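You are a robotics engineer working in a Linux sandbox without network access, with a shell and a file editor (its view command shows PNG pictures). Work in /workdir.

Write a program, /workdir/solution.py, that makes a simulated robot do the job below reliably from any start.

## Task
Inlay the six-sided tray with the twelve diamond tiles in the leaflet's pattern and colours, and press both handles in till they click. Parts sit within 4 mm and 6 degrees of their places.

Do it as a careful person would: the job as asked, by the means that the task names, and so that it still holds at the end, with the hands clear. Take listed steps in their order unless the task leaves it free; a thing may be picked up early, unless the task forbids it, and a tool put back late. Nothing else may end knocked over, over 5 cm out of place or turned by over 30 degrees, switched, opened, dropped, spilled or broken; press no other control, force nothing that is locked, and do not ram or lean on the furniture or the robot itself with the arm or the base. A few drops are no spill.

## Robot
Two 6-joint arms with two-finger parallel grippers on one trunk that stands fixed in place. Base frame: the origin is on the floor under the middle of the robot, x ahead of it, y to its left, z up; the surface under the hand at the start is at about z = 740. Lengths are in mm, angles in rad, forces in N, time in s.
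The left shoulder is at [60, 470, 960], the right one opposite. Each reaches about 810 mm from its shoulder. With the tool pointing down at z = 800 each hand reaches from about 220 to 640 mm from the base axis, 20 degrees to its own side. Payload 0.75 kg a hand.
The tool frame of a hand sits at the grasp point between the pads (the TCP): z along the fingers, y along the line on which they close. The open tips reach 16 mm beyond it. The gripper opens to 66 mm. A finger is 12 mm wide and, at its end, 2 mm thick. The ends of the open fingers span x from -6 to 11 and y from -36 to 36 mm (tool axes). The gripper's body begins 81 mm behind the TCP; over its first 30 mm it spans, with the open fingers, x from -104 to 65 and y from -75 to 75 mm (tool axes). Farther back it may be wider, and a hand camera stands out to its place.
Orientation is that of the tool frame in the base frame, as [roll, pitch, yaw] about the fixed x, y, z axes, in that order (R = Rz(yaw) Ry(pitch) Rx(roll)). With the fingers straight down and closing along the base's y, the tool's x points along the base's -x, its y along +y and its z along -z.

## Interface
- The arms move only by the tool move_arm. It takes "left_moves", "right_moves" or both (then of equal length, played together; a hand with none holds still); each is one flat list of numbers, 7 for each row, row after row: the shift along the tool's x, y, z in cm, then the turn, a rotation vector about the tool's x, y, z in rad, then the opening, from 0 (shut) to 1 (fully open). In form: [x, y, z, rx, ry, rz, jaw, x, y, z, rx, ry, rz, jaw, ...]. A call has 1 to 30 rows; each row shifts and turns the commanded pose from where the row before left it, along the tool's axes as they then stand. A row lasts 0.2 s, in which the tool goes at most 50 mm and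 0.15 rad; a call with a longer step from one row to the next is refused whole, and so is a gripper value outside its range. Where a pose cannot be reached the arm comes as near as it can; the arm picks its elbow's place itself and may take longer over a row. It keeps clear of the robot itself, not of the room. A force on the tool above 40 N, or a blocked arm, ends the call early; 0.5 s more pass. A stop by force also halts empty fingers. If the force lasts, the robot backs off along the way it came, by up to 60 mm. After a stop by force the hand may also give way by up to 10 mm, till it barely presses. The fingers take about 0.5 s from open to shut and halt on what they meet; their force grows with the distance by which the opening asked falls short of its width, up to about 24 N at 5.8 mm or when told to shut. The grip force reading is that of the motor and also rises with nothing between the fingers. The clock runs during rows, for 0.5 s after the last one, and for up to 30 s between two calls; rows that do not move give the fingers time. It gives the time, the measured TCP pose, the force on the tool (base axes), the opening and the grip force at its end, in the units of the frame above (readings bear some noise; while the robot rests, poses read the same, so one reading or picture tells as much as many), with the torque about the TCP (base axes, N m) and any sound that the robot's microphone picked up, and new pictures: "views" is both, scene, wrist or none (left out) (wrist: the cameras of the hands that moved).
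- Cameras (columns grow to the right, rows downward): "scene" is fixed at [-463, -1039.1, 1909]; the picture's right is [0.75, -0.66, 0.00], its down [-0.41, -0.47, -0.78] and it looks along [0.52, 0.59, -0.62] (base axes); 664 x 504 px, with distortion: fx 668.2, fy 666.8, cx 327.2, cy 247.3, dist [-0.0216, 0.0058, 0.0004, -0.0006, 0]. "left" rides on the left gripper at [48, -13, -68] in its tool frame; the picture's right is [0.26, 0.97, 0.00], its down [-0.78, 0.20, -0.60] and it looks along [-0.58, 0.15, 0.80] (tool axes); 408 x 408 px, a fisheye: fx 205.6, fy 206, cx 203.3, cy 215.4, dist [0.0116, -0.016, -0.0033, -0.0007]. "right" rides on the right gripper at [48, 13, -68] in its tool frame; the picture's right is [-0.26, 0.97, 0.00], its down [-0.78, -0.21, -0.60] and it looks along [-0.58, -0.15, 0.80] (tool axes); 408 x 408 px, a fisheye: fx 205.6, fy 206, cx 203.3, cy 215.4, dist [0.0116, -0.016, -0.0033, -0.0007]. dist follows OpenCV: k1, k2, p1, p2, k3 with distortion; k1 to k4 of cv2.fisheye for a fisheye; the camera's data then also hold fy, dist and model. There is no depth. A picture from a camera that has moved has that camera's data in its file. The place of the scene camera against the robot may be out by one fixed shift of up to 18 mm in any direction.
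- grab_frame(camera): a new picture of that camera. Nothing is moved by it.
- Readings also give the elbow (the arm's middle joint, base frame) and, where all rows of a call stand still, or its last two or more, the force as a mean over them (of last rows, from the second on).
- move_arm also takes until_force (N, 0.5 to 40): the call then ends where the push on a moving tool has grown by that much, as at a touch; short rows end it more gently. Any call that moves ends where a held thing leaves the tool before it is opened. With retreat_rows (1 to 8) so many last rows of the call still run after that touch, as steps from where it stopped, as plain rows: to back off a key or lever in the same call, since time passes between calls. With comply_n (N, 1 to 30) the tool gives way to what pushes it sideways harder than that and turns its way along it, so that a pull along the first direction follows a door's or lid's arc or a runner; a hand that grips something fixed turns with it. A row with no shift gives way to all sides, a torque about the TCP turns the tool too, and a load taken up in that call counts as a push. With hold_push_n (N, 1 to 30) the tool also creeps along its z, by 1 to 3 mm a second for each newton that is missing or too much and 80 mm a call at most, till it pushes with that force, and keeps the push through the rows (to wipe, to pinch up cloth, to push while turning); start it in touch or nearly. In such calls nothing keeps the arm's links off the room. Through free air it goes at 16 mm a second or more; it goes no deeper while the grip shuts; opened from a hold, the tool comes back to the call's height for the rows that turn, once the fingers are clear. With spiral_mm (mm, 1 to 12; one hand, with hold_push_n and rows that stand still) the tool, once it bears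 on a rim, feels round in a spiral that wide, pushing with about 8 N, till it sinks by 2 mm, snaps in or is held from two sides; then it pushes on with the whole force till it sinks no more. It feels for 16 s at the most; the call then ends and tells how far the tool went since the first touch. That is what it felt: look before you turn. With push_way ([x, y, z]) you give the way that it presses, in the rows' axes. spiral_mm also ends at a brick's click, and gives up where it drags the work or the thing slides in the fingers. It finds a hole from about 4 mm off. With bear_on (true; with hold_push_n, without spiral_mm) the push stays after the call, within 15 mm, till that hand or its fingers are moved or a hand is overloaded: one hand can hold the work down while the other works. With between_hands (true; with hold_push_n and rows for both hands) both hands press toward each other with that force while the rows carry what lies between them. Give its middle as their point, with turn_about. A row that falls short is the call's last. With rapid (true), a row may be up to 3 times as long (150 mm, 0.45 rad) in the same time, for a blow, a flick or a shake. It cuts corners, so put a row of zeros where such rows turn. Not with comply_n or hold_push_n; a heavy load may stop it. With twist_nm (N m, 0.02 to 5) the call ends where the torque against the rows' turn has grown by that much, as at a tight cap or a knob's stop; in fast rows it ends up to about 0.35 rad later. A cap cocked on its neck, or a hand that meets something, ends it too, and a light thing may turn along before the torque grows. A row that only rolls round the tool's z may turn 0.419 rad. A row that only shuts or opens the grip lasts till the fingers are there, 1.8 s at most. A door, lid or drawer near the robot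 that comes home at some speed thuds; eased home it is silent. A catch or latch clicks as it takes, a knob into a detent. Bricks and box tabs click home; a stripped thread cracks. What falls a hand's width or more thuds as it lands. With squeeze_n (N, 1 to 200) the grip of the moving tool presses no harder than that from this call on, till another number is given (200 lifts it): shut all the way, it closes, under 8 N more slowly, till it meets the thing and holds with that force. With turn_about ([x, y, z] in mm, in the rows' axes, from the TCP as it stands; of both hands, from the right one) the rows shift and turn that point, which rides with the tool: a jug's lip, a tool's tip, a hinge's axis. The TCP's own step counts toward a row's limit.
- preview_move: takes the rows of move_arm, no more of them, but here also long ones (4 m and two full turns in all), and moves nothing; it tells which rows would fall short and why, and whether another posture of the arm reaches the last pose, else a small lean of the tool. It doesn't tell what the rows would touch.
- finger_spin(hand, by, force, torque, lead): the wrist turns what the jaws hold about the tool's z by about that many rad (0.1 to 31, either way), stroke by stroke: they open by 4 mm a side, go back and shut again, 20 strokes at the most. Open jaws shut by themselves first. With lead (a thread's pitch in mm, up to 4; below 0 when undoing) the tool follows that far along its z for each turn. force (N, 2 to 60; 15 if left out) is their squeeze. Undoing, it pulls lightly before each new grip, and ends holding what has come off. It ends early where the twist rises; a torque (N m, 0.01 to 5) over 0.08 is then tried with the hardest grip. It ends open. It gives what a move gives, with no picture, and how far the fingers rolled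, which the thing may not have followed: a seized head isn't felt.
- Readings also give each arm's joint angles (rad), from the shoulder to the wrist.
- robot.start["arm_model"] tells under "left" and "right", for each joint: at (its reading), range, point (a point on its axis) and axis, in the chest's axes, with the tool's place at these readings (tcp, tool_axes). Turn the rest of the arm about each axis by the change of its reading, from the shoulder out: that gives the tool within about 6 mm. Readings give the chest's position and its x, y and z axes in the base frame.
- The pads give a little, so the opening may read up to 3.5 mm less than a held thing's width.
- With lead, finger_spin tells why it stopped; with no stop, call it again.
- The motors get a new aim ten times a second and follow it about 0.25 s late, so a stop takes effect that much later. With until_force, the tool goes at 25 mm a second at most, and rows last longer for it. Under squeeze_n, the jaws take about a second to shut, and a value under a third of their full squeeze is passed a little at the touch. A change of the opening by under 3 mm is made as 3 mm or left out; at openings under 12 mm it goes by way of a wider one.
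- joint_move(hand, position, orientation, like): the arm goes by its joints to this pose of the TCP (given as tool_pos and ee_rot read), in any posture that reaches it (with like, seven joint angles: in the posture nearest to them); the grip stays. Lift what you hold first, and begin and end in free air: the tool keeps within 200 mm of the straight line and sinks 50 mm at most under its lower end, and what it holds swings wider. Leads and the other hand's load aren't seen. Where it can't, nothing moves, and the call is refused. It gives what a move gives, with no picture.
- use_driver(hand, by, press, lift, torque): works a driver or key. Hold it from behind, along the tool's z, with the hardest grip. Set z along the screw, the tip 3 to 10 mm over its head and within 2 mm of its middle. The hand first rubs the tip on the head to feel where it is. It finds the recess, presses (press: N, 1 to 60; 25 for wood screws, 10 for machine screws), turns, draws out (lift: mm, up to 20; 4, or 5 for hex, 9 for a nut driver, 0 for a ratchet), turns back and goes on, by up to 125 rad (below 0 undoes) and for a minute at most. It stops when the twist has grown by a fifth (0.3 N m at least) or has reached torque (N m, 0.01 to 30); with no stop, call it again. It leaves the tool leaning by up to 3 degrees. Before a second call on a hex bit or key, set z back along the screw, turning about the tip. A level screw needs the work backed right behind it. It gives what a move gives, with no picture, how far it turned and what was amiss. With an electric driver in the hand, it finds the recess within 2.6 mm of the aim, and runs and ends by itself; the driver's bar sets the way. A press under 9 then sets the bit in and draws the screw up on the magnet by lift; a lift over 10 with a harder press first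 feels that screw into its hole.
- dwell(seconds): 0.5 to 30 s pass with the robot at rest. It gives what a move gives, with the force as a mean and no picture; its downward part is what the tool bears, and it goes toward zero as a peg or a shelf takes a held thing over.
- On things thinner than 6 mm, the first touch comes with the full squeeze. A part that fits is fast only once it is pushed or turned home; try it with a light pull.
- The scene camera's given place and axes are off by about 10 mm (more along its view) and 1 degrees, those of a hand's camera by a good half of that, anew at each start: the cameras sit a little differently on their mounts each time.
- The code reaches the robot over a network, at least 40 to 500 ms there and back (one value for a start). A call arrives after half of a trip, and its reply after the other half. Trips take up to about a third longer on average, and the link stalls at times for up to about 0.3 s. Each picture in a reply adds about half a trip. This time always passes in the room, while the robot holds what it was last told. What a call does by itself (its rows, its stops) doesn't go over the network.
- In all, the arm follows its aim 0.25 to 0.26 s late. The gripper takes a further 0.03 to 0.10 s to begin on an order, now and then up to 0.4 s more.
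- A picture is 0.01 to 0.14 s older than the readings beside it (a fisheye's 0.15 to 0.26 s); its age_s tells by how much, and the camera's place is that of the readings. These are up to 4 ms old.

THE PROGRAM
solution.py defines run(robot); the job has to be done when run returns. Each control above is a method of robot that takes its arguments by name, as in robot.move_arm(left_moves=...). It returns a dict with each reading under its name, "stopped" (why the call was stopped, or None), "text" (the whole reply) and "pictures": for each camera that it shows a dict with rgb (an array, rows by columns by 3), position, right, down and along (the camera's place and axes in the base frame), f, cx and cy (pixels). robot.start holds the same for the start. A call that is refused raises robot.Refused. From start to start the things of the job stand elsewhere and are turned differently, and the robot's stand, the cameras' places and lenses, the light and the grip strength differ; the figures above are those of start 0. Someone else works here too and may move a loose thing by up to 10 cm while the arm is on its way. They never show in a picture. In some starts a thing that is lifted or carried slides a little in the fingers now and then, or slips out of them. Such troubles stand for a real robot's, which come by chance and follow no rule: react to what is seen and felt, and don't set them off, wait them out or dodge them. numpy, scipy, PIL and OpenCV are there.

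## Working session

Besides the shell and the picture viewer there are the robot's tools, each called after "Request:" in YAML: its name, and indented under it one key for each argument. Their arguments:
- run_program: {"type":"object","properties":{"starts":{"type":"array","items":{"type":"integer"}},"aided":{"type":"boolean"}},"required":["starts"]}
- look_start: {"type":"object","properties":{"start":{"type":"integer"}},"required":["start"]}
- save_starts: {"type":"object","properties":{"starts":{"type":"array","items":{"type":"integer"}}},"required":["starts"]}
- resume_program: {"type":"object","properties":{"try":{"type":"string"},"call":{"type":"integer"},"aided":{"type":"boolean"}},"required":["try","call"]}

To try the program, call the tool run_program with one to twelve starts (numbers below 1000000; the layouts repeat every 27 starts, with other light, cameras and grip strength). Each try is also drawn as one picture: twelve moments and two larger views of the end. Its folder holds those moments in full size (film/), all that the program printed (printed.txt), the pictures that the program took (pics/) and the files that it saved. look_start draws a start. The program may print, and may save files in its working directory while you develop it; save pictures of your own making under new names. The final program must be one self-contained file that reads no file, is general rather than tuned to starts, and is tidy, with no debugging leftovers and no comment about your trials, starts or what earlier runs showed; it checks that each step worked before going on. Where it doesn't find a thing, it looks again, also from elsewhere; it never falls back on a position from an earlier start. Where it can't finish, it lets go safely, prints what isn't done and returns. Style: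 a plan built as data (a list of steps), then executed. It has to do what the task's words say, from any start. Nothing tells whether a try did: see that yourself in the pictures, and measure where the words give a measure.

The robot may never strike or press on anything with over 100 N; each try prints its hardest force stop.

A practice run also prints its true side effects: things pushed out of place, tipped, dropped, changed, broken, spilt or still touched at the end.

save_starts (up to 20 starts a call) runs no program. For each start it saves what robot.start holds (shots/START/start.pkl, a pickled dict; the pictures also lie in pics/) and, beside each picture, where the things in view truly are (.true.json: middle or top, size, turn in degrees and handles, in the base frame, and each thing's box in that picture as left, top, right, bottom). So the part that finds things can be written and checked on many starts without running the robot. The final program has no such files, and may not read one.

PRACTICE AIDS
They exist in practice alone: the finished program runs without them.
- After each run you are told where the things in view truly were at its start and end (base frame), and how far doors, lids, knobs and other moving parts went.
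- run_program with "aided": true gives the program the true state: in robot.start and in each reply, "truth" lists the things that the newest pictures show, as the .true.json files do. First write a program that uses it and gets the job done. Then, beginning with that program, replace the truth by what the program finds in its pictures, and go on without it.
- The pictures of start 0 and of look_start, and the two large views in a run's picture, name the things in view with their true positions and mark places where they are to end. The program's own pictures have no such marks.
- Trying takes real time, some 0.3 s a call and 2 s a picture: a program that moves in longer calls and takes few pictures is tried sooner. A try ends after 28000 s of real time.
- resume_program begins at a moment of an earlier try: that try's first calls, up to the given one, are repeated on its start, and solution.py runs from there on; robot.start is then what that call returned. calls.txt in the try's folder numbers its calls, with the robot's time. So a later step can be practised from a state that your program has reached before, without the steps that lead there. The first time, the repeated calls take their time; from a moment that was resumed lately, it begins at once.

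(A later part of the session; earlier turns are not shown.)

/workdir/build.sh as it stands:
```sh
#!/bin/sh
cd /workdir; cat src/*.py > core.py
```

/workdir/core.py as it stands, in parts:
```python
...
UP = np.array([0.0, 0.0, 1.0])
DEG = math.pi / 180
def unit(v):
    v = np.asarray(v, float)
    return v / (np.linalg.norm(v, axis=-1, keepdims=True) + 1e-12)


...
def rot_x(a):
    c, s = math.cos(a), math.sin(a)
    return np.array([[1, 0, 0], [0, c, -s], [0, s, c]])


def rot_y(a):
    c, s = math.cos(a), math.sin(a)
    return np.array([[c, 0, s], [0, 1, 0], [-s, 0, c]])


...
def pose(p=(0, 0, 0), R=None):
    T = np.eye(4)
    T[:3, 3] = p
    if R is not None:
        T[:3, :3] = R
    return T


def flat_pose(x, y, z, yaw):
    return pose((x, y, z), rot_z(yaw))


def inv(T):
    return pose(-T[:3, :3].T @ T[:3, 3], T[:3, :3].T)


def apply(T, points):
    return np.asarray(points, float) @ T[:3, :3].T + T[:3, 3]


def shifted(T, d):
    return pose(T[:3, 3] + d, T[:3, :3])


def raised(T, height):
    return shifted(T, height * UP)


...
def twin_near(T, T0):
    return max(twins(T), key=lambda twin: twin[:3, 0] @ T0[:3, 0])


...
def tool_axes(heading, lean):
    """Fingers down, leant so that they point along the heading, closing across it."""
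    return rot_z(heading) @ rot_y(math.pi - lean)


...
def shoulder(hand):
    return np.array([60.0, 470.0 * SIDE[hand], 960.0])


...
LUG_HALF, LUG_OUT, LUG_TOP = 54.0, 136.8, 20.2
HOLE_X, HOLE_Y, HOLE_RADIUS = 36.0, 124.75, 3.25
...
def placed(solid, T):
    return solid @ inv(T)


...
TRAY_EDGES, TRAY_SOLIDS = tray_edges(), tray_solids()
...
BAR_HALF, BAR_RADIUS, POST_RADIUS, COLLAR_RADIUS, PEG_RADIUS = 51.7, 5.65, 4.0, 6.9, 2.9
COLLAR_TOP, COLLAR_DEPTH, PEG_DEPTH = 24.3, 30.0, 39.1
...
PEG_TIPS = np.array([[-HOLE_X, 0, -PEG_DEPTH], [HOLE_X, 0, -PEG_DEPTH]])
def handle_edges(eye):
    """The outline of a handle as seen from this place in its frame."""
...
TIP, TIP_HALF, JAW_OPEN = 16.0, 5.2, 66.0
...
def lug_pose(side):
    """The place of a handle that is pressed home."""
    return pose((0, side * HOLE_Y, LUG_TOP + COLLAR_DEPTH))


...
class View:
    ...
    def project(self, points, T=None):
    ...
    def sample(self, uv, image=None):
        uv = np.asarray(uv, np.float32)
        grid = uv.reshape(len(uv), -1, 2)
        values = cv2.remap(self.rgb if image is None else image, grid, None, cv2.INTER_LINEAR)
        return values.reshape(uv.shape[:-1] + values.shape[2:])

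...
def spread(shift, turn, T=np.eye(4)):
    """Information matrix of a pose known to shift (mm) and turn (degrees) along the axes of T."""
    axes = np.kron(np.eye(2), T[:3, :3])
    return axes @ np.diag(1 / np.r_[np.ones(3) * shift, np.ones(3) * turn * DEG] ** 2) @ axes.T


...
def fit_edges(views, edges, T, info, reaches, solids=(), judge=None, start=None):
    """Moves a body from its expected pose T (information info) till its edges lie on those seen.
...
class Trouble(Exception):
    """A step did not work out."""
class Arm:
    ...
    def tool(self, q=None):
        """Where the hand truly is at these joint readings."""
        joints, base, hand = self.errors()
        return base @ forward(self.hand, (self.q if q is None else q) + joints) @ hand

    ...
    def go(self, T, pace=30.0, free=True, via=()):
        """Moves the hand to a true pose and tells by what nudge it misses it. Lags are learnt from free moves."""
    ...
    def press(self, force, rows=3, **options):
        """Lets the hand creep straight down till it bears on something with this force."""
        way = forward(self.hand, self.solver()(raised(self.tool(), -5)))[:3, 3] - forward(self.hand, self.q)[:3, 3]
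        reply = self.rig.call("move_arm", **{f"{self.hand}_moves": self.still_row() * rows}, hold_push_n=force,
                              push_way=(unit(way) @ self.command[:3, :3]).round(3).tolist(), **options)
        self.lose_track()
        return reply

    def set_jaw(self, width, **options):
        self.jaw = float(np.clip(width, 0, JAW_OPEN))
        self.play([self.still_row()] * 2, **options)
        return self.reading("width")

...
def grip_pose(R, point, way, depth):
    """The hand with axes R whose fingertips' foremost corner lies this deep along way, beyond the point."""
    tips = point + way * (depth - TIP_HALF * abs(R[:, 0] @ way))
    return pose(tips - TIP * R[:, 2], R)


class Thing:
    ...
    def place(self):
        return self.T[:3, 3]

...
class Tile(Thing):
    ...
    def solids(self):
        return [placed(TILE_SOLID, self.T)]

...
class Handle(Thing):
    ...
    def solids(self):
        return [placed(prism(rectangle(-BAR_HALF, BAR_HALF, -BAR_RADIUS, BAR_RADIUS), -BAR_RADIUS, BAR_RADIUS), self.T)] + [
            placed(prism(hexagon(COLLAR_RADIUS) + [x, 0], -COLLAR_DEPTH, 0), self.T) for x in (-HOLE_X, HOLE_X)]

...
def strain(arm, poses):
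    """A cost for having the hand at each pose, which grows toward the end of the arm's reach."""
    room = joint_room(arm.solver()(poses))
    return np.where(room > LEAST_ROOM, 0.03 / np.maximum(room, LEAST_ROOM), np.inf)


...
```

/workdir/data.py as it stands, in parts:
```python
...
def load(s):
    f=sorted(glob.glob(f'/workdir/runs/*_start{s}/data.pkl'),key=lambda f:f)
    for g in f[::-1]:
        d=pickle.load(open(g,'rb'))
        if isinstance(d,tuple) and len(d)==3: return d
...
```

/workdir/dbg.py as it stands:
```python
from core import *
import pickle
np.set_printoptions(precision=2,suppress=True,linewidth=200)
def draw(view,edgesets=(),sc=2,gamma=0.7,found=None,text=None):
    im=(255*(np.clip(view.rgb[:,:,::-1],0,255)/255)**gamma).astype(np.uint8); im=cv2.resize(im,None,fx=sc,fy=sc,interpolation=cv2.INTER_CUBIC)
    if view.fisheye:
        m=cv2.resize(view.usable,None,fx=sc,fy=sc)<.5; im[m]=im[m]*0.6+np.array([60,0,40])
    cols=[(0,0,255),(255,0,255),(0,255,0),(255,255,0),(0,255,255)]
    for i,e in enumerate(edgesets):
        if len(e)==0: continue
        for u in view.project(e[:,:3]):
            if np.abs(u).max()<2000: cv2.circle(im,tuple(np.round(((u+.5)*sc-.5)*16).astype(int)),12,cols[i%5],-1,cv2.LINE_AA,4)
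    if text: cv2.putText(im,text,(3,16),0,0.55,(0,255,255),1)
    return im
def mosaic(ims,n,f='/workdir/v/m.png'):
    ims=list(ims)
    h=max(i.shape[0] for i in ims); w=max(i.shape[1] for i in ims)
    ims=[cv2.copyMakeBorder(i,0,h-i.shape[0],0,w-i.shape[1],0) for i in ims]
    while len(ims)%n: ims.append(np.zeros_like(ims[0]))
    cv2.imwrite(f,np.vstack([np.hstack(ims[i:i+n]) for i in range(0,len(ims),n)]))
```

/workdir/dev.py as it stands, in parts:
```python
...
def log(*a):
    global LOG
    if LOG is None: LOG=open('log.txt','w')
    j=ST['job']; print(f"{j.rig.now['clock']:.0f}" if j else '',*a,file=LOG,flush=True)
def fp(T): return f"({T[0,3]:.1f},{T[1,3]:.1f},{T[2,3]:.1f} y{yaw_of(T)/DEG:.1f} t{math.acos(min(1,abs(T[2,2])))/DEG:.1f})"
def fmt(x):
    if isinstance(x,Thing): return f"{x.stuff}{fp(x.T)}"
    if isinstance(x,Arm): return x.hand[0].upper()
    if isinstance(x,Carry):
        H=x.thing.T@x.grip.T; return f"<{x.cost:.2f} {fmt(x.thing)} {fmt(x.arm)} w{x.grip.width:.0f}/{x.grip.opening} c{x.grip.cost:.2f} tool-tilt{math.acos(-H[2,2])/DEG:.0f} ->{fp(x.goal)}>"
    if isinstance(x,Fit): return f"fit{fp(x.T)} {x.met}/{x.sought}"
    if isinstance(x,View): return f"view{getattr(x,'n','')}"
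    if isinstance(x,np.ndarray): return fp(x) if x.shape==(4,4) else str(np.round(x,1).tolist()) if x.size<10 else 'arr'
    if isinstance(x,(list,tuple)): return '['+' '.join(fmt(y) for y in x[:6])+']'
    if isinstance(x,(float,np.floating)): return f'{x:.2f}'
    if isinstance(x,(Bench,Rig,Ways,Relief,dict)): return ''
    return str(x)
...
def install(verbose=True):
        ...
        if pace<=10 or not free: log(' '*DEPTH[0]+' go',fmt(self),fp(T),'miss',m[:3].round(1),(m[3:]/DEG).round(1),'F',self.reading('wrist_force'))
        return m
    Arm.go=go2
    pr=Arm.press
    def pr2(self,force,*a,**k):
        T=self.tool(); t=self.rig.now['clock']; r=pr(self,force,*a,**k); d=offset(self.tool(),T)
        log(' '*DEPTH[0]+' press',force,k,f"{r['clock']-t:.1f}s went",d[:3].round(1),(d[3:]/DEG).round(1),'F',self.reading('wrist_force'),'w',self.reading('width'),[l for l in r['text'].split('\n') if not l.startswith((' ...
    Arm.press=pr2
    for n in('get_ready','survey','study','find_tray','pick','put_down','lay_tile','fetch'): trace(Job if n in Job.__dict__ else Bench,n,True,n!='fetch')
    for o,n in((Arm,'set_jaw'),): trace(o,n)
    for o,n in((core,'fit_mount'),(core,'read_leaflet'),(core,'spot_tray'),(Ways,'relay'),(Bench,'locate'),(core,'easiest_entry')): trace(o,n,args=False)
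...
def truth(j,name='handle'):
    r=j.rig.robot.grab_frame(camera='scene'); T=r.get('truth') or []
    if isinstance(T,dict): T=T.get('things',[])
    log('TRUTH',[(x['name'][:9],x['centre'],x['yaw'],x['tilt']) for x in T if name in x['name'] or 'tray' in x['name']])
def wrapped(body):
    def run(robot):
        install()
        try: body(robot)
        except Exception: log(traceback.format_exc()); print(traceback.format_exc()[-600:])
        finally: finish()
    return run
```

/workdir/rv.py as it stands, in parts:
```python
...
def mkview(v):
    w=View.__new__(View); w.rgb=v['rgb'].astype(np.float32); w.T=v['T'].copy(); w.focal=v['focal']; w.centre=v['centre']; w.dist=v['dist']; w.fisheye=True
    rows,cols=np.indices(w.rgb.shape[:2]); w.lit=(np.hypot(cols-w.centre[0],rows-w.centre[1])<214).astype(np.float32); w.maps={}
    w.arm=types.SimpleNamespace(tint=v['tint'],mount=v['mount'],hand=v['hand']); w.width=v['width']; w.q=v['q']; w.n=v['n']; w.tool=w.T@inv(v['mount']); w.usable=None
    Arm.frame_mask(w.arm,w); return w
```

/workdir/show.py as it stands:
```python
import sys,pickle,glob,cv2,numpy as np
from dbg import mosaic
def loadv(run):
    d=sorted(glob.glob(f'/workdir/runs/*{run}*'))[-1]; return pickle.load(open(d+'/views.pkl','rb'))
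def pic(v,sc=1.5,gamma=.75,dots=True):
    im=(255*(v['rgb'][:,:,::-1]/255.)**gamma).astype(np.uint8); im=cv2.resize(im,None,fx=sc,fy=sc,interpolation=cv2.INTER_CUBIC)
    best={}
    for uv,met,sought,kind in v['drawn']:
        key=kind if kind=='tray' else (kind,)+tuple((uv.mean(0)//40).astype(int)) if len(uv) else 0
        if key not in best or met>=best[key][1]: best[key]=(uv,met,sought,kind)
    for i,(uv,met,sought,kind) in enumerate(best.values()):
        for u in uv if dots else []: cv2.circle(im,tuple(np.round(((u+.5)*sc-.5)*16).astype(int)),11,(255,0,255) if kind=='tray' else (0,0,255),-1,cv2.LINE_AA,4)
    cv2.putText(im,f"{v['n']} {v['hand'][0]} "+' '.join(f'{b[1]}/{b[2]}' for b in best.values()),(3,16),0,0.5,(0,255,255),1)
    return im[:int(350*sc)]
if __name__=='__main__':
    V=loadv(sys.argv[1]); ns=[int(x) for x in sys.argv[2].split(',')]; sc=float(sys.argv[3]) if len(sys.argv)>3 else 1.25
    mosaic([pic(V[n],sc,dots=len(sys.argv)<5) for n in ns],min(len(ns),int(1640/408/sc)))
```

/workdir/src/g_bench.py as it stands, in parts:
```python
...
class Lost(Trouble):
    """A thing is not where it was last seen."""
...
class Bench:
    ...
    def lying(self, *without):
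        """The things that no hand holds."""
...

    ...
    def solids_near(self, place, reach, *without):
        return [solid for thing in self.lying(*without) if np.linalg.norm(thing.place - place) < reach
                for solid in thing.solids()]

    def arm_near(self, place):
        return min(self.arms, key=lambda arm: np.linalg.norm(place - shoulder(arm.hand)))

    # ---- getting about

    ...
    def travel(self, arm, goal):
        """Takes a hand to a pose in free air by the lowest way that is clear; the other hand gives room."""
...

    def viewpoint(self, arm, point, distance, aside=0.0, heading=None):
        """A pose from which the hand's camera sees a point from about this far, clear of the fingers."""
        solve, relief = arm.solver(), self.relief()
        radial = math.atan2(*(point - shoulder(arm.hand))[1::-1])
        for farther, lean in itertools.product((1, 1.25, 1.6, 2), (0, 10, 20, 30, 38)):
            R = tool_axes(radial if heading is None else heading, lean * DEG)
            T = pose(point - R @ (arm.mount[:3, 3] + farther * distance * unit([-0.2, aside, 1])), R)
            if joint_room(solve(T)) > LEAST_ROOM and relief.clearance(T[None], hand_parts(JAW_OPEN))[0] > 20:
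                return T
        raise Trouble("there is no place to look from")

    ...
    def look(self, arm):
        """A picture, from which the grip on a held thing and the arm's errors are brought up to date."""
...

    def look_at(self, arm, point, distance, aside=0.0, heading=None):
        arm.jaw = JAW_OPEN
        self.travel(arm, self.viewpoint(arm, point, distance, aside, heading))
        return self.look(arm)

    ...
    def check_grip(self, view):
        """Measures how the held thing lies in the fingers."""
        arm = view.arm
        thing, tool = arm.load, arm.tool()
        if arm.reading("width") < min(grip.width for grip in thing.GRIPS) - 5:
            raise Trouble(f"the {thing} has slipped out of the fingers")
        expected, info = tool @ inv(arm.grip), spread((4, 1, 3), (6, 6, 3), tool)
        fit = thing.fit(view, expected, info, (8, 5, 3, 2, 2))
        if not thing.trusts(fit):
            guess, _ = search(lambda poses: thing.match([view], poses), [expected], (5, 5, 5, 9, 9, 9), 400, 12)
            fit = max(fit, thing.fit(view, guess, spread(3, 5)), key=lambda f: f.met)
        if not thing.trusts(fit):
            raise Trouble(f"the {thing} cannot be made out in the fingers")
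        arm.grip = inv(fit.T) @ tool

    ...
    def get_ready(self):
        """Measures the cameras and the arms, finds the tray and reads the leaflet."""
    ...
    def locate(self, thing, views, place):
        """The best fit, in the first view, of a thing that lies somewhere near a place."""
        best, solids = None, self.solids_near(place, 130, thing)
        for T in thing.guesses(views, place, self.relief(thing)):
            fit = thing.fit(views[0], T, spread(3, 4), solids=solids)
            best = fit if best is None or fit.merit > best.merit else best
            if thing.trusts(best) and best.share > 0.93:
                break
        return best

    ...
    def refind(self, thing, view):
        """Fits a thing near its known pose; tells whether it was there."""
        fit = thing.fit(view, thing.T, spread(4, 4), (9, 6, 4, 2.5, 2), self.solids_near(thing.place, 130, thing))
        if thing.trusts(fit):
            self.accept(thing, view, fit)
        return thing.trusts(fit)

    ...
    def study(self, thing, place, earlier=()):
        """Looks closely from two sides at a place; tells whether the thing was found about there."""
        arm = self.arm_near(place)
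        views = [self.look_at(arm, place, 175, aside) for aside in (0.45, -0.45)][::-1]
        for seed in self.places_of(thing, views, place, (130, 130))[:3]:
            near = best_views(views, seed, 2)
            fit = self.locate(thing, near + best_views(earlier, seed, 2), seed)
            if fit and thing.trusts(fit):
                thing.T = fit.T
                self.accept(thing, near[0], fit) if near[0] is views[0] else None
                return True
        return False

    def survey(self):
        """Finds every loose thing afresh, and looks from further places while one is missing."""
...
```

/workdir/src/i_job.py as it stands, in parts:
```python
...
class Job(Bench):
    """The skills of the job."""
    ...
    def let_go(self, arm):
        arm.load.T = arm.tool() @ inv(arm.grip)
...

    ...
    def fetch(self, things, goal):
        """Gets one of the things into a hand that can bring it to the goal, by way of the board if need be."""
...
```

View /workdir/v/m.png

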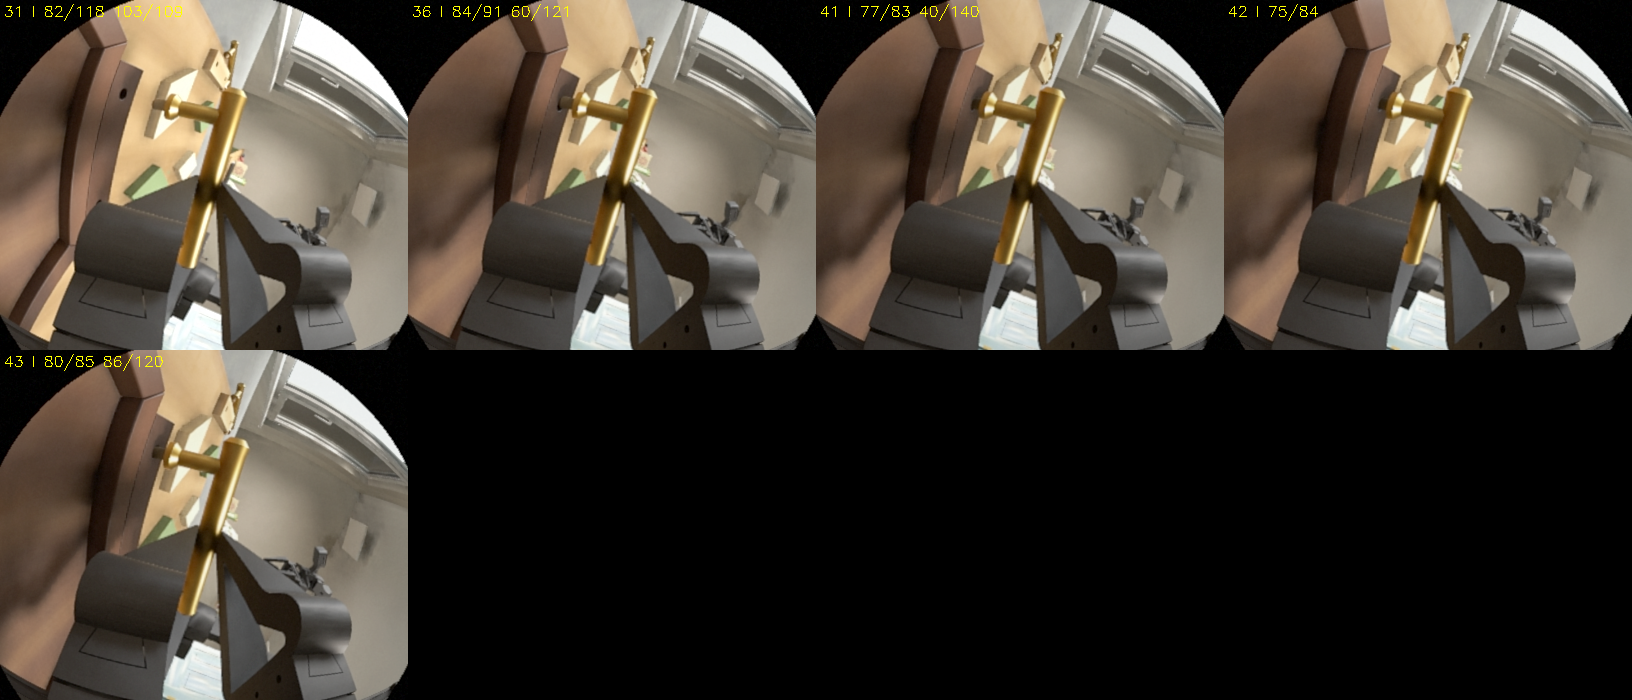

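```bash
cd /workdir && python - <<'EOF'
p='src/g_bench.py'; s=open(p).read()
s=s.replace("def viewpoint(self, arm, point, distance, aside=0.0, heading=None):","def viewpoint(self, arm, point, distance, aside=0.0, heading=None, leans=(0, 10, 20, 30, 38)):")
s=s.replace("itertools.product((1, 1.25, 1.6, 2), (0, 10, 20, 30, 38))","itertools.product((1, 1.25, 1.6, 2), leans)")
s=s.replace('''    def look_at(self, arm, point, distance, aside=0.0, heading=None):
        arm.jaw = JAW_OPEN
        self.travel(arm, self.viewpoint(arm, point, distance, aside, heading))''','''    def look_at(self, arm, point, distance, **manner):
        arm.jaw = JAW_OPEN
        self.travel(arm, self.viewpoint(arm, point, distance, **manner))''')
s=s.replace("self.look_at(arm, place, 175, aside)","self.look_at(arm, place, 175, aside=aside)")
s=s.replace('''        fit = thing.fit(view, expected, info, (8, 5, 3, 2, 2))''','''        solids = [placed(solid, self.rig.tray) for solid in TRAY_SOLIDS]
        fit = thing.fit(view, expected, info, (8, 5, 3, 2, 2), solids)''')
s=s.replace("thing.fit(view, guess, spread(3, 5))","thing.fit(view, guess, spread(3, 5), solids=solids)")
s=s.replace('''        return [solid for thing in self.lying(*without) if np.linalg.norm(thing.place - place) < reach
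                for solid in thing.solids()]''','''        return [solid for thing in self.lying(*without) if np.linalg.norm(thing.place - place) < reach
                for solid in thing.solids()]

    def hiding(self, thing, place):
        """The solids that may hide a part of a thing at this place."""
        by_tray = np.linalg.norm(place - self.rig.tray[:3, 3]) < 220
        return self.solids_near(place, 130, thing) + [placed(solid, self.rig.tray) for solid in TRAY_SOLIDS if by_tray]''')
s=s.replace("        solids = [placed(solid, self.rig.tray) for solid in TRAY_SOLIDS]\n","        solids = self.hiding(thing, expected[:3, 3])\n")
s=s.replace("self.solids_near(place, 130, thing)\n        for T in","self.hiding(thing, place)\n        for T in")
s=s.replace("self.solids_near(thing.place, 130, thing))","self.hiding(thing, thing.place))")
open(p,'w').write(s)
p='src/i_job.py'; s=open(p).read()
s+='''
    # ---- the handles

    def start_peg(self, carry, side):
        """Strokes the held handle's visible peg over its hole till it sinks in, and leaves the handle standing."""
        arm, rig = carry.arm, self.rig
        seat, end = twin_near(lug_pose(side), inv(rig.tray) @ carry.goal), np.sign(carry.grip.T[0, 0])
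        tip, hole = PEG_TIPS[int(end > 0)], apply(seat, [end * HOLE_X, 0, -COLLAR_DEPTH])
        outward = unit((hole - apply(inv(rig.tray), shoulder(arm.hand))) * [1, 1, 0])

        def aim(along, across, height):
            at = hole + along * outward + across * np.cross(UP, outward) + height * UP
            return rig.tray @ pose(at, seat[:3, :3] @ rot_y(end * 5 * DEG)) @ pose(-tip) @ arm.grip
        self.travel(arm, raised(carry.goal @ carry.grip.T, 35))
        for height in (18, 10):
            self.look(arm)
            arm.go(aim(-2, 0, height), 10)
        self.look(arm)
        for across in (0, 0, 0, 0.8, -0.8, 0, 1.5, -1.5, 0, 0.8, -0.8, 0):
            arm.go(aim(-2.5, across, 7), 10)
            arm.go(aim(-2.5, across, 3), 5)
            arm.go(aim(2, across, -6), 1.5, free=False, via=[aim(-2.5, across, -4)])
            view = self.look(arm)
            eye, at = apply(inv(rig.tray), [view.T[:3, 3], apply(arm.load.T, tip)]) - hole
            log('STROKE', across, view.n, at.round(1), (at + (eye - at) * at[2] / (at[2] - eye[2])).round(1))
            if at[2] < -2.8 and np.linalg.norm(at[:2]) < 4:
                arm.go(aim(0, 0, -9), 2, free=False)
                self.let_go(arm)
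                arm.go(arm.tool() @ pose((0, 0, -25)), 8)
                arm.go(raised(arm.tool() @ pose((0, 0, -15)), 45), 15)
                return
            arm.grip = inv(shifted(arm.load.T, rig.tray[:3, :3] @ (eye - at) * at[2] / (at[2] - eye[2]))) @ arm.tool()
            arm.go(raised(arm.tool(), 6), 5, free=False)
        raise Trouble("the handle's peg does not find its hole")

    def pegs_of(self, handle, side):
        """Looks at a handle on a lug from the side: where its pegs' tips are against the holes, the near one first."""
        arm, lug = self.arms[side < 0], self.rig.tray @ lug_pose(side)
        view = self.look_at(arm, lug[:3, 3] - 12 * UP, 135, heading=-side * 80 * DEG, leans=(38, 30, 20))
        if not self.refind(handle, view):
            raise Lost("the handle is not on its lug")
        return apply(twin_near(handle.kept, np.eye(4)), PEG_TIPS) - apply(lug_pose(side), PEG_TIPS * [1, 1, 0] - COLLAR_DEPTH * UP)

    def reach_down(self, arm, point, choices):
        """The first pose with one of these axes and its fingertips at the point that the arm reaches with ease."""
        poses = np.array([grip_pose(self.rig.tray[:3, :3] @ R, point, -UP, 0) for R in choices])
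        costs = np.maximum(strain(arm, poses), strain(arm, pose(50 * UP) @ poses)) + 1 + poses[:, 2, 2]
        if np.isinf(costs.min()):
            raise Trouble("a place is out of reach")
        return poses[costs.argmin()]

    def sweep_peg(self, side, end, astray):
        """Shoves the free leg of a standing handle sideways over its hole, into which it drops by its weight."""
        arm, tray = self.arms[side < 0], self.rig.tray
        T = self.reach_down(arm, apply(tray, [end * HOLE_X, side * HOLE_Y, LUG_TOP + 5]),
                            [rot_x(-side * tilt * DEG) @ tool_axes(0, lean * DEG) for lean in range(0, 31, 5) for tilt in (0, 6)])
        across = tray[:3, 1] * (1 if astray > 0 else -1)
        arm.jaw = 36
        self.travel(arm, raised(shifted(T, astray * tray[:3, 1]), 55))
        self.look(arm)
        arm.go(shifted(T, (abs(astray) + 2) * across), 10, via=[raised(shifted(T, astray * tray[:3, 1]), 20)])
        arm.set_jaw(2 * COLLAR_RADIUS + 4)
        arm.go(shifted(T, 4 * across), 1.2, free=False, via=[shifted(T, -5.5 * across)])
        arm.set_jaw(36)
        arm.go(raised(T, 55), 15)

    def press_home(self, side, force):
        """Presses on the middle of a handle's bar with the shut fingers; tells whether it clicked."""
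        arm, tray = self.arms[side < 0], self.rig.tray
        T = self.reach_down(arm, apply(tray @ lug_pose(side), [0, 0, BAR_RADIUS]),
                            [rot_y(-lean * DEG) @ tool_axes(-side * math.pi / 2, 0) for lean in range(0, 31, 5)])
        arm.jaw = JAW_OPEN
        self.travel(arm, raised(T, 50))
        self.look(arm)
        arm.set_jaw(0)
        arm.go(raised(T, 7), 6, via=[raised(T, 20)])
        reply = arm.press(force, 15)
        arm.go(raised(T, 50), 15, free=False)
        return "click" in reply["text"]
'''
open(p,'w').write(s)
p='dev.py'; s=open(p).read()
s=s.replace("def fp(T)","core.log=log\ndef fp(T)",1)
s=s.replace("'lay_tile','fetch')","'lay_tile','fetch','start_peg','pegs_of','sweep_peg','press_home')")
s=s.replace("if x.size<10","if x.size<13")
open(p,'w').write(s)
EOF
./build.sh
cat > solution.py <<'EOF'
import sys; sys.path.insert(0,'/workdir')
from dev import *
def body(robot):
    j=Job(robot); j.get_ready(); j.survey()
    for side in (-1,1):
        hs=[t for t in j.things if isinstance(t,Handle) and t.home is None]
        carry=j.fetch(hs,raised(j.rig.tray@lug_pose(side),10)); h=carry.thing
        j.start_peg(carry,side); truth(j)
        for k in range(4):
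            pegs=j.pegs_of(h,side)
            if pegs[:,2].max()<-3: break
            k=pegs[:,2].argmax(); j.sweep_peg(side,(-1,1)[k],pegs[k,1]); truth(j)
        for f in (10,20,28):
            c=j.press_home(side,f); truth(j)
            if c: break
        j.pegs_of(h,side); h.home=side
run=wrapped(body)
EOF
```

```text
(no output)
```

Request:
run_program:
  starts: [9]
  aided: true

```text
start 9: the program ran to its end; ended at 256 s after 115 calls; force stops 0; side effects: none; picture: runs/023_start9/film.png
truly, at the start (base frame, mm): cream diamond tile middle [309.0, 265.0, 761.0], turned -69.0 degrees; cream diamond tile middle [540.0, -144.0, 761.0], turned 153.0 degrees; cream diamond tile middle [448.0, 427.0, 761.0], turned -88.0 degrees; cream diamond tile middle [448.0, -277.0, 761.0], turned -93.0 degrees; green diamond tile middle [438.0, -157.0, 761.0], turned -95.0 degrees; green diamond tile middle [526.0, 307.0, 761.0], turned -88.0 degrees; green diamond tile middle [536.0, -277.0, 761.0], turned -93.0 degrees; green diamond tile middle [324.0, 468.0, 761.0], turned 33.0 degrees; blue diamond tile middle [550.0, 470.0, 761.0], turned -25.0 degrees; blue diamond tile middle [350.0, -157.0, 761.0], turned -93.0 degrees; blue diamond tile middle [438.0, 307.0, 761.0], turned -86.0 degrees; blue diamond tile middle [355.0, -326.0, 761.0], turned -112.0 degrees; brass handle middle [621.0, 323.0, 762.0], turned -87.0 degrees; brass handle middle [631.0, -300.0, 762.0], turned -40.0 degrees; six-sided tray middle [495.0, 75.0, 765.0], turned -90.0 degrees; inlay carrying board middle [475.0, 75.0, 753.0], turned -90.0 degrees
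truly, at the end (base frame, mm): cream diamond tile middle [309.0, 265.0, 761.0], turned -69.0 degrees; cream diamond tile middle [540.0, -144.0, 761.0], turned 153.0 degrees; cream diamond tile middle [448.0, 427.0, 761.0], turned -88.0 degrees; cream diamond tile middle [448.0, -277.0, 761.0], turned -93.0 degrees; green diamond tile middle [438.0, -157.0, 761.0], turned -95.0 degrees; green diamond tile middle [526.0, 307.0, 761.0], turned -88.0 degrees; green diamond tile middle [536.0, -277.0, 761.0], turned -93.0 degrees; green diamond tile middle [324.0, 468.0, 761.0], turned 33.0 degrees; blue diamond tile middle [550.0, 470.0, 761.0], turned -25.0 degrees; blue diamond tile middle [350.0, -157.0, 761.0], turned -93.0 degrees; blue diamond tile middle [438.0, 307.0, 761.0], turned -86.0 degrees; blue diamond tile middle [355.0, -326.0, 761.0], turned -112.0 degrees; brass handle middle [495.0, -50.0, 789.0], turned 90.0 degrees; brass handle middle [631.0, -300.0, 762.0], turned -40.0 degrees; six-sided tray middle [495.0, 74.0, 765.0], turned -90.0 degrees; inlay carrying board middle [475.0, 75.0, 753.0], turned -90.0 degrees
Traceback (most recent call last):
  File "/workdir/dev.py", line 107, in run
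    try: body(robot)
         ~~~~^^^^^^^
  File "solution.py", line 7, in body
    carry=j.fetch(hs,raised(j.rig.tray@lug_pose(side),10)); h=carry.thing
  File "/workdir/dev.py", line 33, in g
    try: r=f(*a,**k)
           ~^^^^^^^^
  File "/workdir/core.py", line 1672, in fetch
    raise Trouble(f"no {things[0]} can be brought to its place")
core.Trouble: no handle can be brought to its place
```

```bash
cd /workdir && sed -n '/> fetch/,$p' runs/023_start9/log.txt | cut -c1-260| sed 's/  */ /g' | head -n 90
```

```text
120 > fetch 
120 > pick <1.57 brass(616.9,308.8,760.7 y2.6 t85.4) L w12/24 c0.37 tool-tilt26 ->(491.0,-48.2,815.2 y0.2 t0.0)>
130 refind view26 brass(617.2,308.9,761.6 y2.8 t89.6) True (179, 204) [0.2 0.1 0.9] [-4.2 -0.8 0.2]
133 refind view27 brass(616.3,309.1,762.2 y2.5 t87.9) True (121, 149) [-0.9 0.2 0.6] [-2.4 -2.3 -0.3]
136 go L (613.3,302.4,782.2 y-0.6 t21.6) miss [-0.5 1.1 -0.8] [ 0.1 0.3 -0.2] F [6.4, -2.9, -1.2]
137 go L (613.2,304.9,775.0 y-0.6 t21.6) miss [ 0.8 -0. -2.6] [-0. 0. 0.1] F [-1.7, 1.7, -0.1]
139 < set_jaw L 15.00 = 15.00 
140 press 2 {} 1.2s went [-0.2 -0. -2.7] [ 0. 0.1 -0.1] F [-4.2, 1.9, 3.1] w 15.0 []
141 < set_jaw L 0 = 11.80 
143 < pick = True 
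143 < fetch = <1.57 brass(616.3,309.1,762.2 y2.5 t87.9) L w12/24 c0.37 tool-tilt22 ->(491.0,-48.2,815.2 y0.2 t0.0)> 
143 > start_peg <1.57 brass(616.3,309.1,762.2 y2.5 t87.9) L w12/24 c0.37 tool-tilt22 ->(491.0,-48.2,815.2 y0.2 t0.0)> -1
167 grip view28 shift(tool) [ 0.4 -0.5 0.7] turn [-0.6 -1. -0.6] [(94, 121)] w 11.8
167 tray view28 107 108 [ 0.3 0. -1.5] [ 0.05 0.15 -0.03]
170 go L (491.2,-34.9,840.8 y10.9 t68.9) miss [-2.7 0.7 -2.6] [-0. 0.6 -0.2] F [-1.8, 2.6, 0.3]
170 grip view29 shift(tool) [0. 0. 0.4] turn [ 1.1 -0.9 0.3] [(89, 121)] w 11.8
170 tray view29 105 107 [-0.1 -0.3 -0.8] [-0.13 0.11 -0.02]
172 go L (491.0,-34.5,832.7 y11.9 t69.9) miss [-1.3 -0.6 -1.8] [-0.1 0.3 -0. ] F [1.2, -1.1, 0.3]
173 grip view30 shift(tool) [0. 0.1 0.4] turn [ 1.1 -0.9 0.4] [(91, 120)] w 11.8
173 tray view30 99 106 [ 0.1 -0.5 -0.3] [-0.13 0.04 -0.06]
175 go L (490.4,-33.7,829.4 y12.8 t71.0) miss [-0.5 1.9 -0.4] [0.1 0.5 0.1] F [0.0, 0.0, -0.1]
177 go L (490.4,-33.7,825.4 y12.8 t71.0) miss [-0.6 0.5 0.2] [-0. 0.2 0. ] F [0.6, 0.4, 0.2]
181 go L (493.4,-37.0,816.4 y12.8 t71.0) miss [ 0.6 0.3 -0.3] [-0.2 0.1 -0.1] F [-4.8, 4.9, 2.0]
182 grip view31 shift(tool) [ 0.2 -0.1 -0.6] turn [-0.8 0.3 -0.2] [(80, 107)] w 11.8
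182 tray view31 74 86 [ 1.1 -0.6 0.4] [-0.06 -0.03 -0.02]
182 STROKE 0 31 [ 0.1 -1. -6. ] [-0.4 9.6 0. ]
184 go L (492.3,-36.5,813.5 y12.5 t70.3) miss [ 0. 0.3 -1.4] [0.1 0.3 0. ] F [-3.4, 1.9, 1.8]
186 < set_jaw L 20.80 = 20.80 
188 go L (487.8,-13.7,823.4 y12.6 t70.5) miss [-1. 0.5 1.2] [-0. 0.1 0.1] F [3.1, -2.9, -2.3]
190 TRUTH [('brass han', [496.0, -50.0, 790.0], 90.0, 0), ('brass han', [631.0, -300.0, 762.0], -40.0, 91), ('six-sided', [496.0, 74.0, 765.0], -90.0, 0), ('tray leaf', [766.0, 74.0, 873.0], -90.0, 0)]
190 > pegs_of brass(495.0,-49.0,809.7 y0.1 t4.7) -1
206 tray view32 267 350 [ 0.5 -1.3 -0.2] [-0.08 -0.06 0.1 ]
206 refind view32 brass(492.4,-49.9,808.1 y1.9 t1.7) True (114, 170) [-2.6 -0.8 -1.5] [ 1.2 -3.4 1.7]
206 < pegs_of = [[0.1, -1.5, -5.4], [0.0, 0.7, -6.9]] 
206 > press_home -1 10
211 tray view33 318 353 [ 0.2 -0.2 0.6] [ 0.03 -0.08 0.14]
212 < set_jaw R 0 = 0.00 
216 go R (486.0,-48.8,832.9 y-89.8 t20.0) miss [ 0.7 -0.7 -1.5] [ 0.2 -0.2 -0.2] F [0.9, 1.0, 0.6]
219 press 10 {} 3.6s went [ 1.7 4.5 -6.1] [ 0.8 -1.3 0.4] F [-2.3, -1.3, 12.5] w 0.0 []
221 go R (486.0,-48.8,875.9 y-89.8 t20.0) miss [ 5.9 5.5 28.9] [ 1.8 -2.3 0.3] F [0.1, 0.3, -1.0]
221 < press_home = False 
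221 TRUTH [('brass han', [496.0, -50.0, 790.0], 90.0, 0), ('brass han', [631.0, -300.0, 762.0], -40.0, 91), ('six-sided', [496.0, 74.0, 765.0], -90.0, 0)]
221 > press_home -1 20
224 tray view34 317 369 [-0. 0.4 0.5] [ 0.12 -0.06 0.08]
225 < set_jaw R 0 = 0.00 
228 go R (486.5,-48.5,832.9 y-89.8 t20.0) miss [-0.2 -0.7 -3.3] [-0.5 0.1 0.4] F [0.7, 0.7, 1.0]
232 press 20 {} 3.6s went [ 3.7 6.2 -8.6] [ 1.5 -2.2 0.4] F [-5.7, -4.5, 21.5] w 0.0 []
234 go R (486.5,-48.5,875.9 y-89.8 t20.0) miss [ 6.7 8.9 39.3] [ 2.2 -2.8 0.7] F [-0.1, 0.0, -2.7]
234 < press_home = False 
234 TRUTH [('brass han', [496.0, -50.0, 790.0], 91.0, 0), ('brass han', [631.0, -300.0, 762.0], -40.0, 91), ('six-sided', [496.0, 74.0, 765.0], -90.0, 0)]
234 > press_home -1 28
238 tray view35 310 355 [-0.1 0.2 0.2] [ 0.01 -0. 0.09]
239 < set_jaw R 0 = 0.00 
243 go R (486.7,-48.4,832.9 y-89.8 t20.0) miss [0.3 1.6 3.9] [ 0. -0.4 0.6] F [0.8, 0.1, 1.7]
246 press 28 {} 3.6s went [ 6.6 8.9 -1.7] [ 2.2 -3.5 0.9] F [-7.2, -4.8, 30.3] w 0.0 []
249 SOUND heard: snap
249 go R (486.7,-48.4,875.9 y-89.8 t20.0) miss [ 9.3 8.6 44. ] [ 2.6 -3.6 0.7] F [-0.7, -1.4, -0.8]
249 < press_home = False 
249 TRUTH [('brass han', [496.0, -50.0, 789.0], 90.0, 0), ('brass han', [631.0, -300.0, 762.0], -40.0, 91), ('six-sided', [496.0, 74.0, 765.0], -90.0, 0)]
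249 > pegs_of brass(493.2,-49.4,808.1 y2.0 t1.7) -1
256 tray view36 272 345 [-0.4 -0. 0. ] [ 0.05 0.08 -0.09]
256 refind view36 brass(492.7,-50.8,808.0 y2.5 t3.1) True (124, 168) [-0.5 -1.5 -0.1] [1.7 0.2 0.4]
256 < pegs_of = [[-0.6, -2.1, -5.3], [-0.7, 0.7, -7.1]] 
256 > fetch 
256 < relay = None 
256 ! fetch Trouble('no handle can be brought to its place')
256 Traceback (most recent call last):
 File "/workdir/dev.py", line 107, in run
 try: body(robot)
 ~~~~^^^^^^^
 File "solution.py", line 7, in body
 carry=j.fetch(hs,raised(j.rig.tray@lug_pose(side),10)); h=carry.thing
 File "/workdir/dev.py", line 33, in g
 try: r=f(*a,**k)
 ~^^^^^^^^
 File "/workdir/core.py", line 1672, in fetch
 raise Trouble(f"no {things[0]} can be brought to its place")
core.Trouble: no handle can be brought to its place
```

```bash
cd /workdir && cat z.py | head -20; python show.py 023_start9 32,36 2.0 2>&1 | tail -n 3; grep -n -i "snap" -B2 -A2 runs/023_start9/calls.txt | cut -c1-300 | head -20
```

```text
from show import *
def crop(v,cx,cy,r,sc,dots=False,gamma=.6):
    im=pic(v,sc,gamma,dots); return im[max(0,int((cy-r)*sc)):int((cy+r)*sc),max(0,int((cx-r*1.5)*sc)):int((cx+r*1.5)*sc)]
if __name__=='__main__':
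    V=loadv(sys.argv[1]); r=int(sys.argv[2]); sc=float(sys.argv[3]); dots=int(sys.argv[4])
    ims=[crop(V[int(a.split(',')[0])],*map(int,a.split(',')[1:]),r,sc,dots) for a in sys.argv[5:]]
    mosaic(ims,min(len(ims),int(1500/(3*r*sc))))
```

View /workdir/v/m.png

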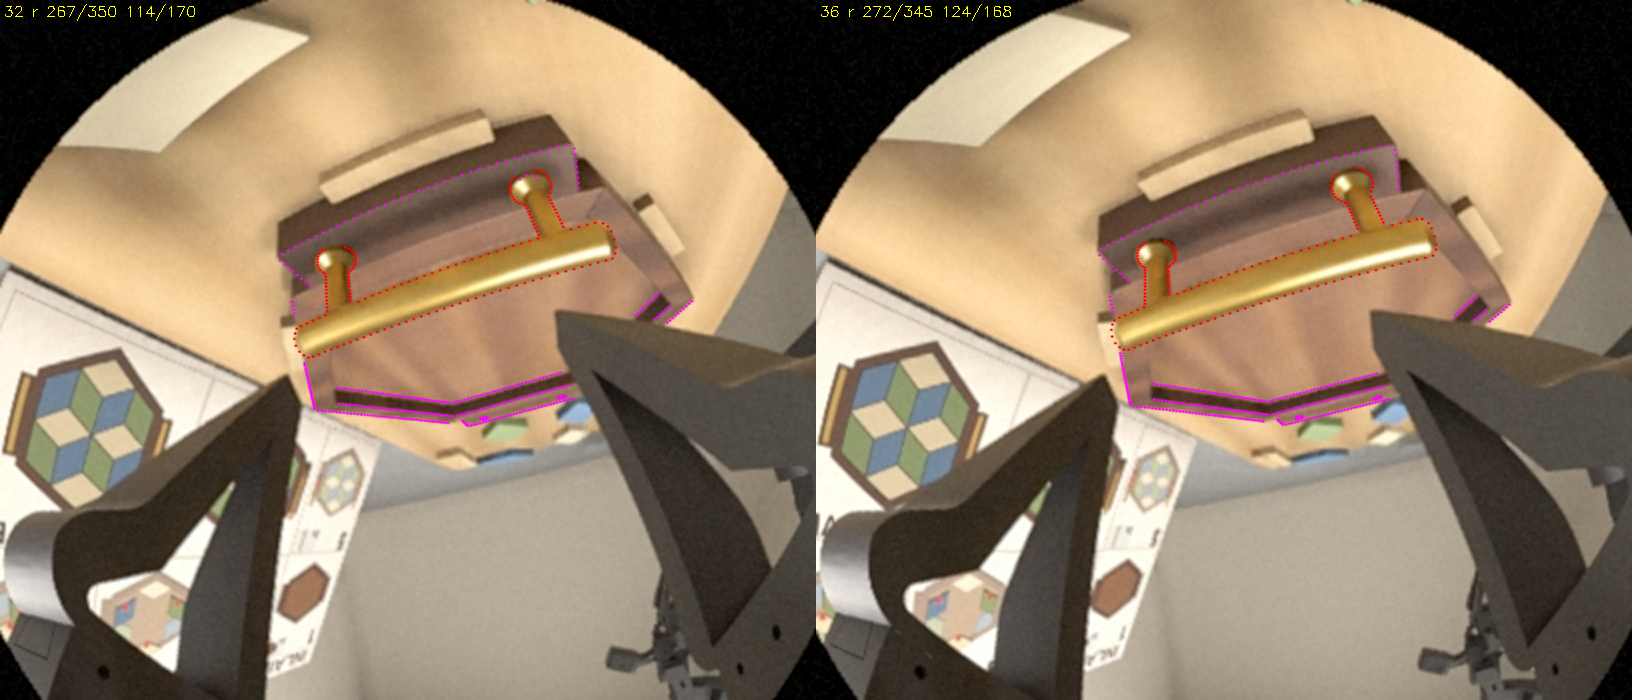

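```bash
cd /workdir && cat rv.py; cat t14.py | head -40; cat runs/023_start9/calls.txt | tail -n 22 | cut -c1-200
```

```text
"""rebuild Views from views.pkl"""
from show import *
from core import *
import types
def mkview(v):
    w=View.__new__(View); w.rgb=v['rgb'].astype(np.float32); w.T=v['T'].copy(); w.focal=v['focal']; w.centre=v['centre']; w.dist=v['dist']; w.fisheye=True
    rows,cols=np.indices(w.rgb.shape[:2]); w.lit=(np.hypot(cols-w.centre[0],rows-w.centre[1])<214).astype(np.float32); w.maps={}
    w.arm=types.SimpleNamespace(tint=v['tint'],mount=v['mount'],hand=v['hand']); w.width=v['width']; w.q=v['q']; w.n=v['n']; w.tool=w.T@inv(v['mount']); w.usable=None
    Arm.frame_mask(w.arm,w); return w
from rv import *
import core,time
V=loadv('020'); rig=types.SimpleNamespace(tray=flat_pose(490,76,755,0))
h=Handle(rig,'brass',np.eye(4)); ims=[]; R=[]
C=[(26,(616.7,310.7,761),2.7,90),(27,(616.7,310.7,761),2.7,90),(35,(641.2,-308.8,761),50.3,90),(36,(641.2,-308.8,761),50.3,90),(38,(353,-44.6,768),178.6,72),(39,(353,-45,764),178.6,72),(29,(490,201,829),0,0),(30,(490,201,821),0,0),(41,(491,-48,828),0,0),(42,(491,-48,820),0,0)]
for n,p,yaw,roll in C:
    w=mkview(V[n]); S=[pose(p,rot_z(yaw*DEG)@rot_x(s*roll*DEG)) for s in (1,-1)]
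    T,_=search(lambda p:h.match([w],p),S,(3,3,3,3,3,3),400,9); t=time.time(); f=h.fit(w,T,spread(3,3),(5,3,2,2,2)); T=f.T; t=time.time()-t
    eye=apply(inv(T),w.T[:3,3]); e=shown_edges(w,moved_edges(handle_edges(eye),T)); uv,nrm,wt=find_steps(w,e,3,h.judge)
    px=((w.project(e[:,:3]+e[:,6:9])-w.project(e[:,:3]))*nrm).sum(1); r=((uv-w.project(e[:,:3]))*nrm).sum(1)/px
    L=moved_edges(e,inv(T)); R.append(np.c_[L,r,wt,np.full(len(r),n)]); print(n,f.met,f.sought,f'{t:.2f}',eye.round(0))
    if n in(27,36,30,42):
        sc=6; xs=np.arange(-58,58,1/sc); zs=np.arange(10,-45,-1/sc)
        X,Z=np.meshgrid(xs,zs); im=w.sample(w.project(apply(T,np.stack([X,0*X,Z],-1))))
        im=np.ascontiguousarray((255*(im[...,::-1]/255)**.8).astype(np.uint8))
        for P,col in ((L[:,:3],(0,0,255)),((L[:,:3]+L[:,6:9]*r[:,None])[wt>.2],(255,0,0))):
            t=-eye[1]/(P[:,1]-eye[1]); Q=eye+(P-eye)*t[:,None]
            for q in Q: cv2.circle(im,(int((q[0]+58)*sc),int((10-q[2])*sc)),1,col,-1)
        ims.append(im)
mosaic(ims,2); R=np.vstack(R); R=R[R[:,16]>.2]; k=R[:,14]; o=R[:,6:9]
for name,m in dict(bar_top=(k==0)&(o[:,2]>.5)&(abs(o[:,0])<.2),bar_bot=(k==0)&(o[:,2]<-.5)&(abs(o[:,0])<.2),bar_end=(k==0)&(abs(o[:,0])>.85),bar_ch=(k==0)&(abs(o[:,0])<.85)&(abs(o[:,0])>.3),post=(k>0)&(k<3),post_out=(k>0)&(k<3)&(o[:,0]*R[:,0]>0),post_in=(k>0)&(k<3)&(o[:,0]*R[:,0]<0),col_side=(k>2)&(k<5)&(abs(o[:,2])<.3),col_top=(k>2)&(k<5)&(o[:,2]>.3),col_bot=(k>2)&(k<5)&(o[:,2]<-.3),peg=(k>4)&(abs(o[:,2])<.3),tip=(k>4)&(o[:,2]<-.5)).items():
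    print(name,m.sum(),np.percentile(R[m,15],[25,50,75]).round(2),'near only',np.median(R[m&np.isin(R[:,17],(29,30,41,42)),15]).round(2))
for lo in range(0,52,6):
    m=(k==0)&(abs(o[:,0])<.2)&(abs(R[:,0])>=lo)&(abs(R[:,0])<lo+6); print(lo,m.sum(),((np.median(R[m&(o[:,2]>0),15])+np.median(R[m&(o[:,2]<0),15]))/2+5.6).round(2),end=' | ')
94 219.2 s move_arm
95 221.2 s move_arm
96 221.3 s grab_frame
97 222.8 s move_arm
98 223.6 s move_arm
99 225.1 s move_arm
100 228.5 s move_arm
101 232.1 s move_arm
102 234.3 s move_arm
103 234.4 s grab_frame
104 235.7 s move_arm
105 237.1 s move_arm
106 237.9 s move_arm
107 239.4 s move_arm
108 242.6 s move_arm
109 246.2 s move_arm
110 248.6 s move_arm
111 248.7 s grab_frame
112 250.3 s move_arm
113 253.9 s move_arm
114 255.1 s move_arm
115 255.9 s move_arm
```

```bash
cd /workdir && cat > t15.py <<'EOF'
from rv import *
import core,sys
V=loadv('023_start9'); ims=[]
for n in (32,36):
    w=mkview(V[n]); tray=flat_pose(491.5,76,755,0.2*DEG)
    f=fit_edges([w],TRAY_EDGES,tray,spread(3,1),(6,4,2.5,2),lambda T:[placed(s,T) for s in TRAY_SOLIDS]); tray=f.T; print(f.met,f.sought,tray[:3,3].round(1))
    T=raised(tray@lug_pose(-1),1.0*(n==32)); eye=apply(inv(T),w.T[:3,3]); print(eye)
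    sc=7; xs=np.arange(-58,58,1/sc); zs=np.arange(12,-48,-1/sc)
    X,Z=np.meshgrid(xs,zs); im=w.sample(w.project(apply(T,np.stack([X,0*X,Z],-1))))
    im=np.ascontiguousarray((255*(im[...,::-1]/255)**.7).astype(np.uint8))
    P=handle_edges(eye)[:,:3]; t=-eye[1]/(P[:,1]-eye[1]); Q=eye+(P-eye)*t[:,None]
    for q in Q: cv2.circle(im,(int((q[0]+58)*sc),int((12-q[2])*sc)),1,(0,0,255),-1)
    ims.append(im)
mosaic(ims,2)
EOF
python t15.py
```

```text
274 377 [491.1  75.9 755.1]
[ -17.15 -101.23   73.32]
282 373 [491.5  76.1 755.2]
[ -15.64 -101.38   74.45]
```

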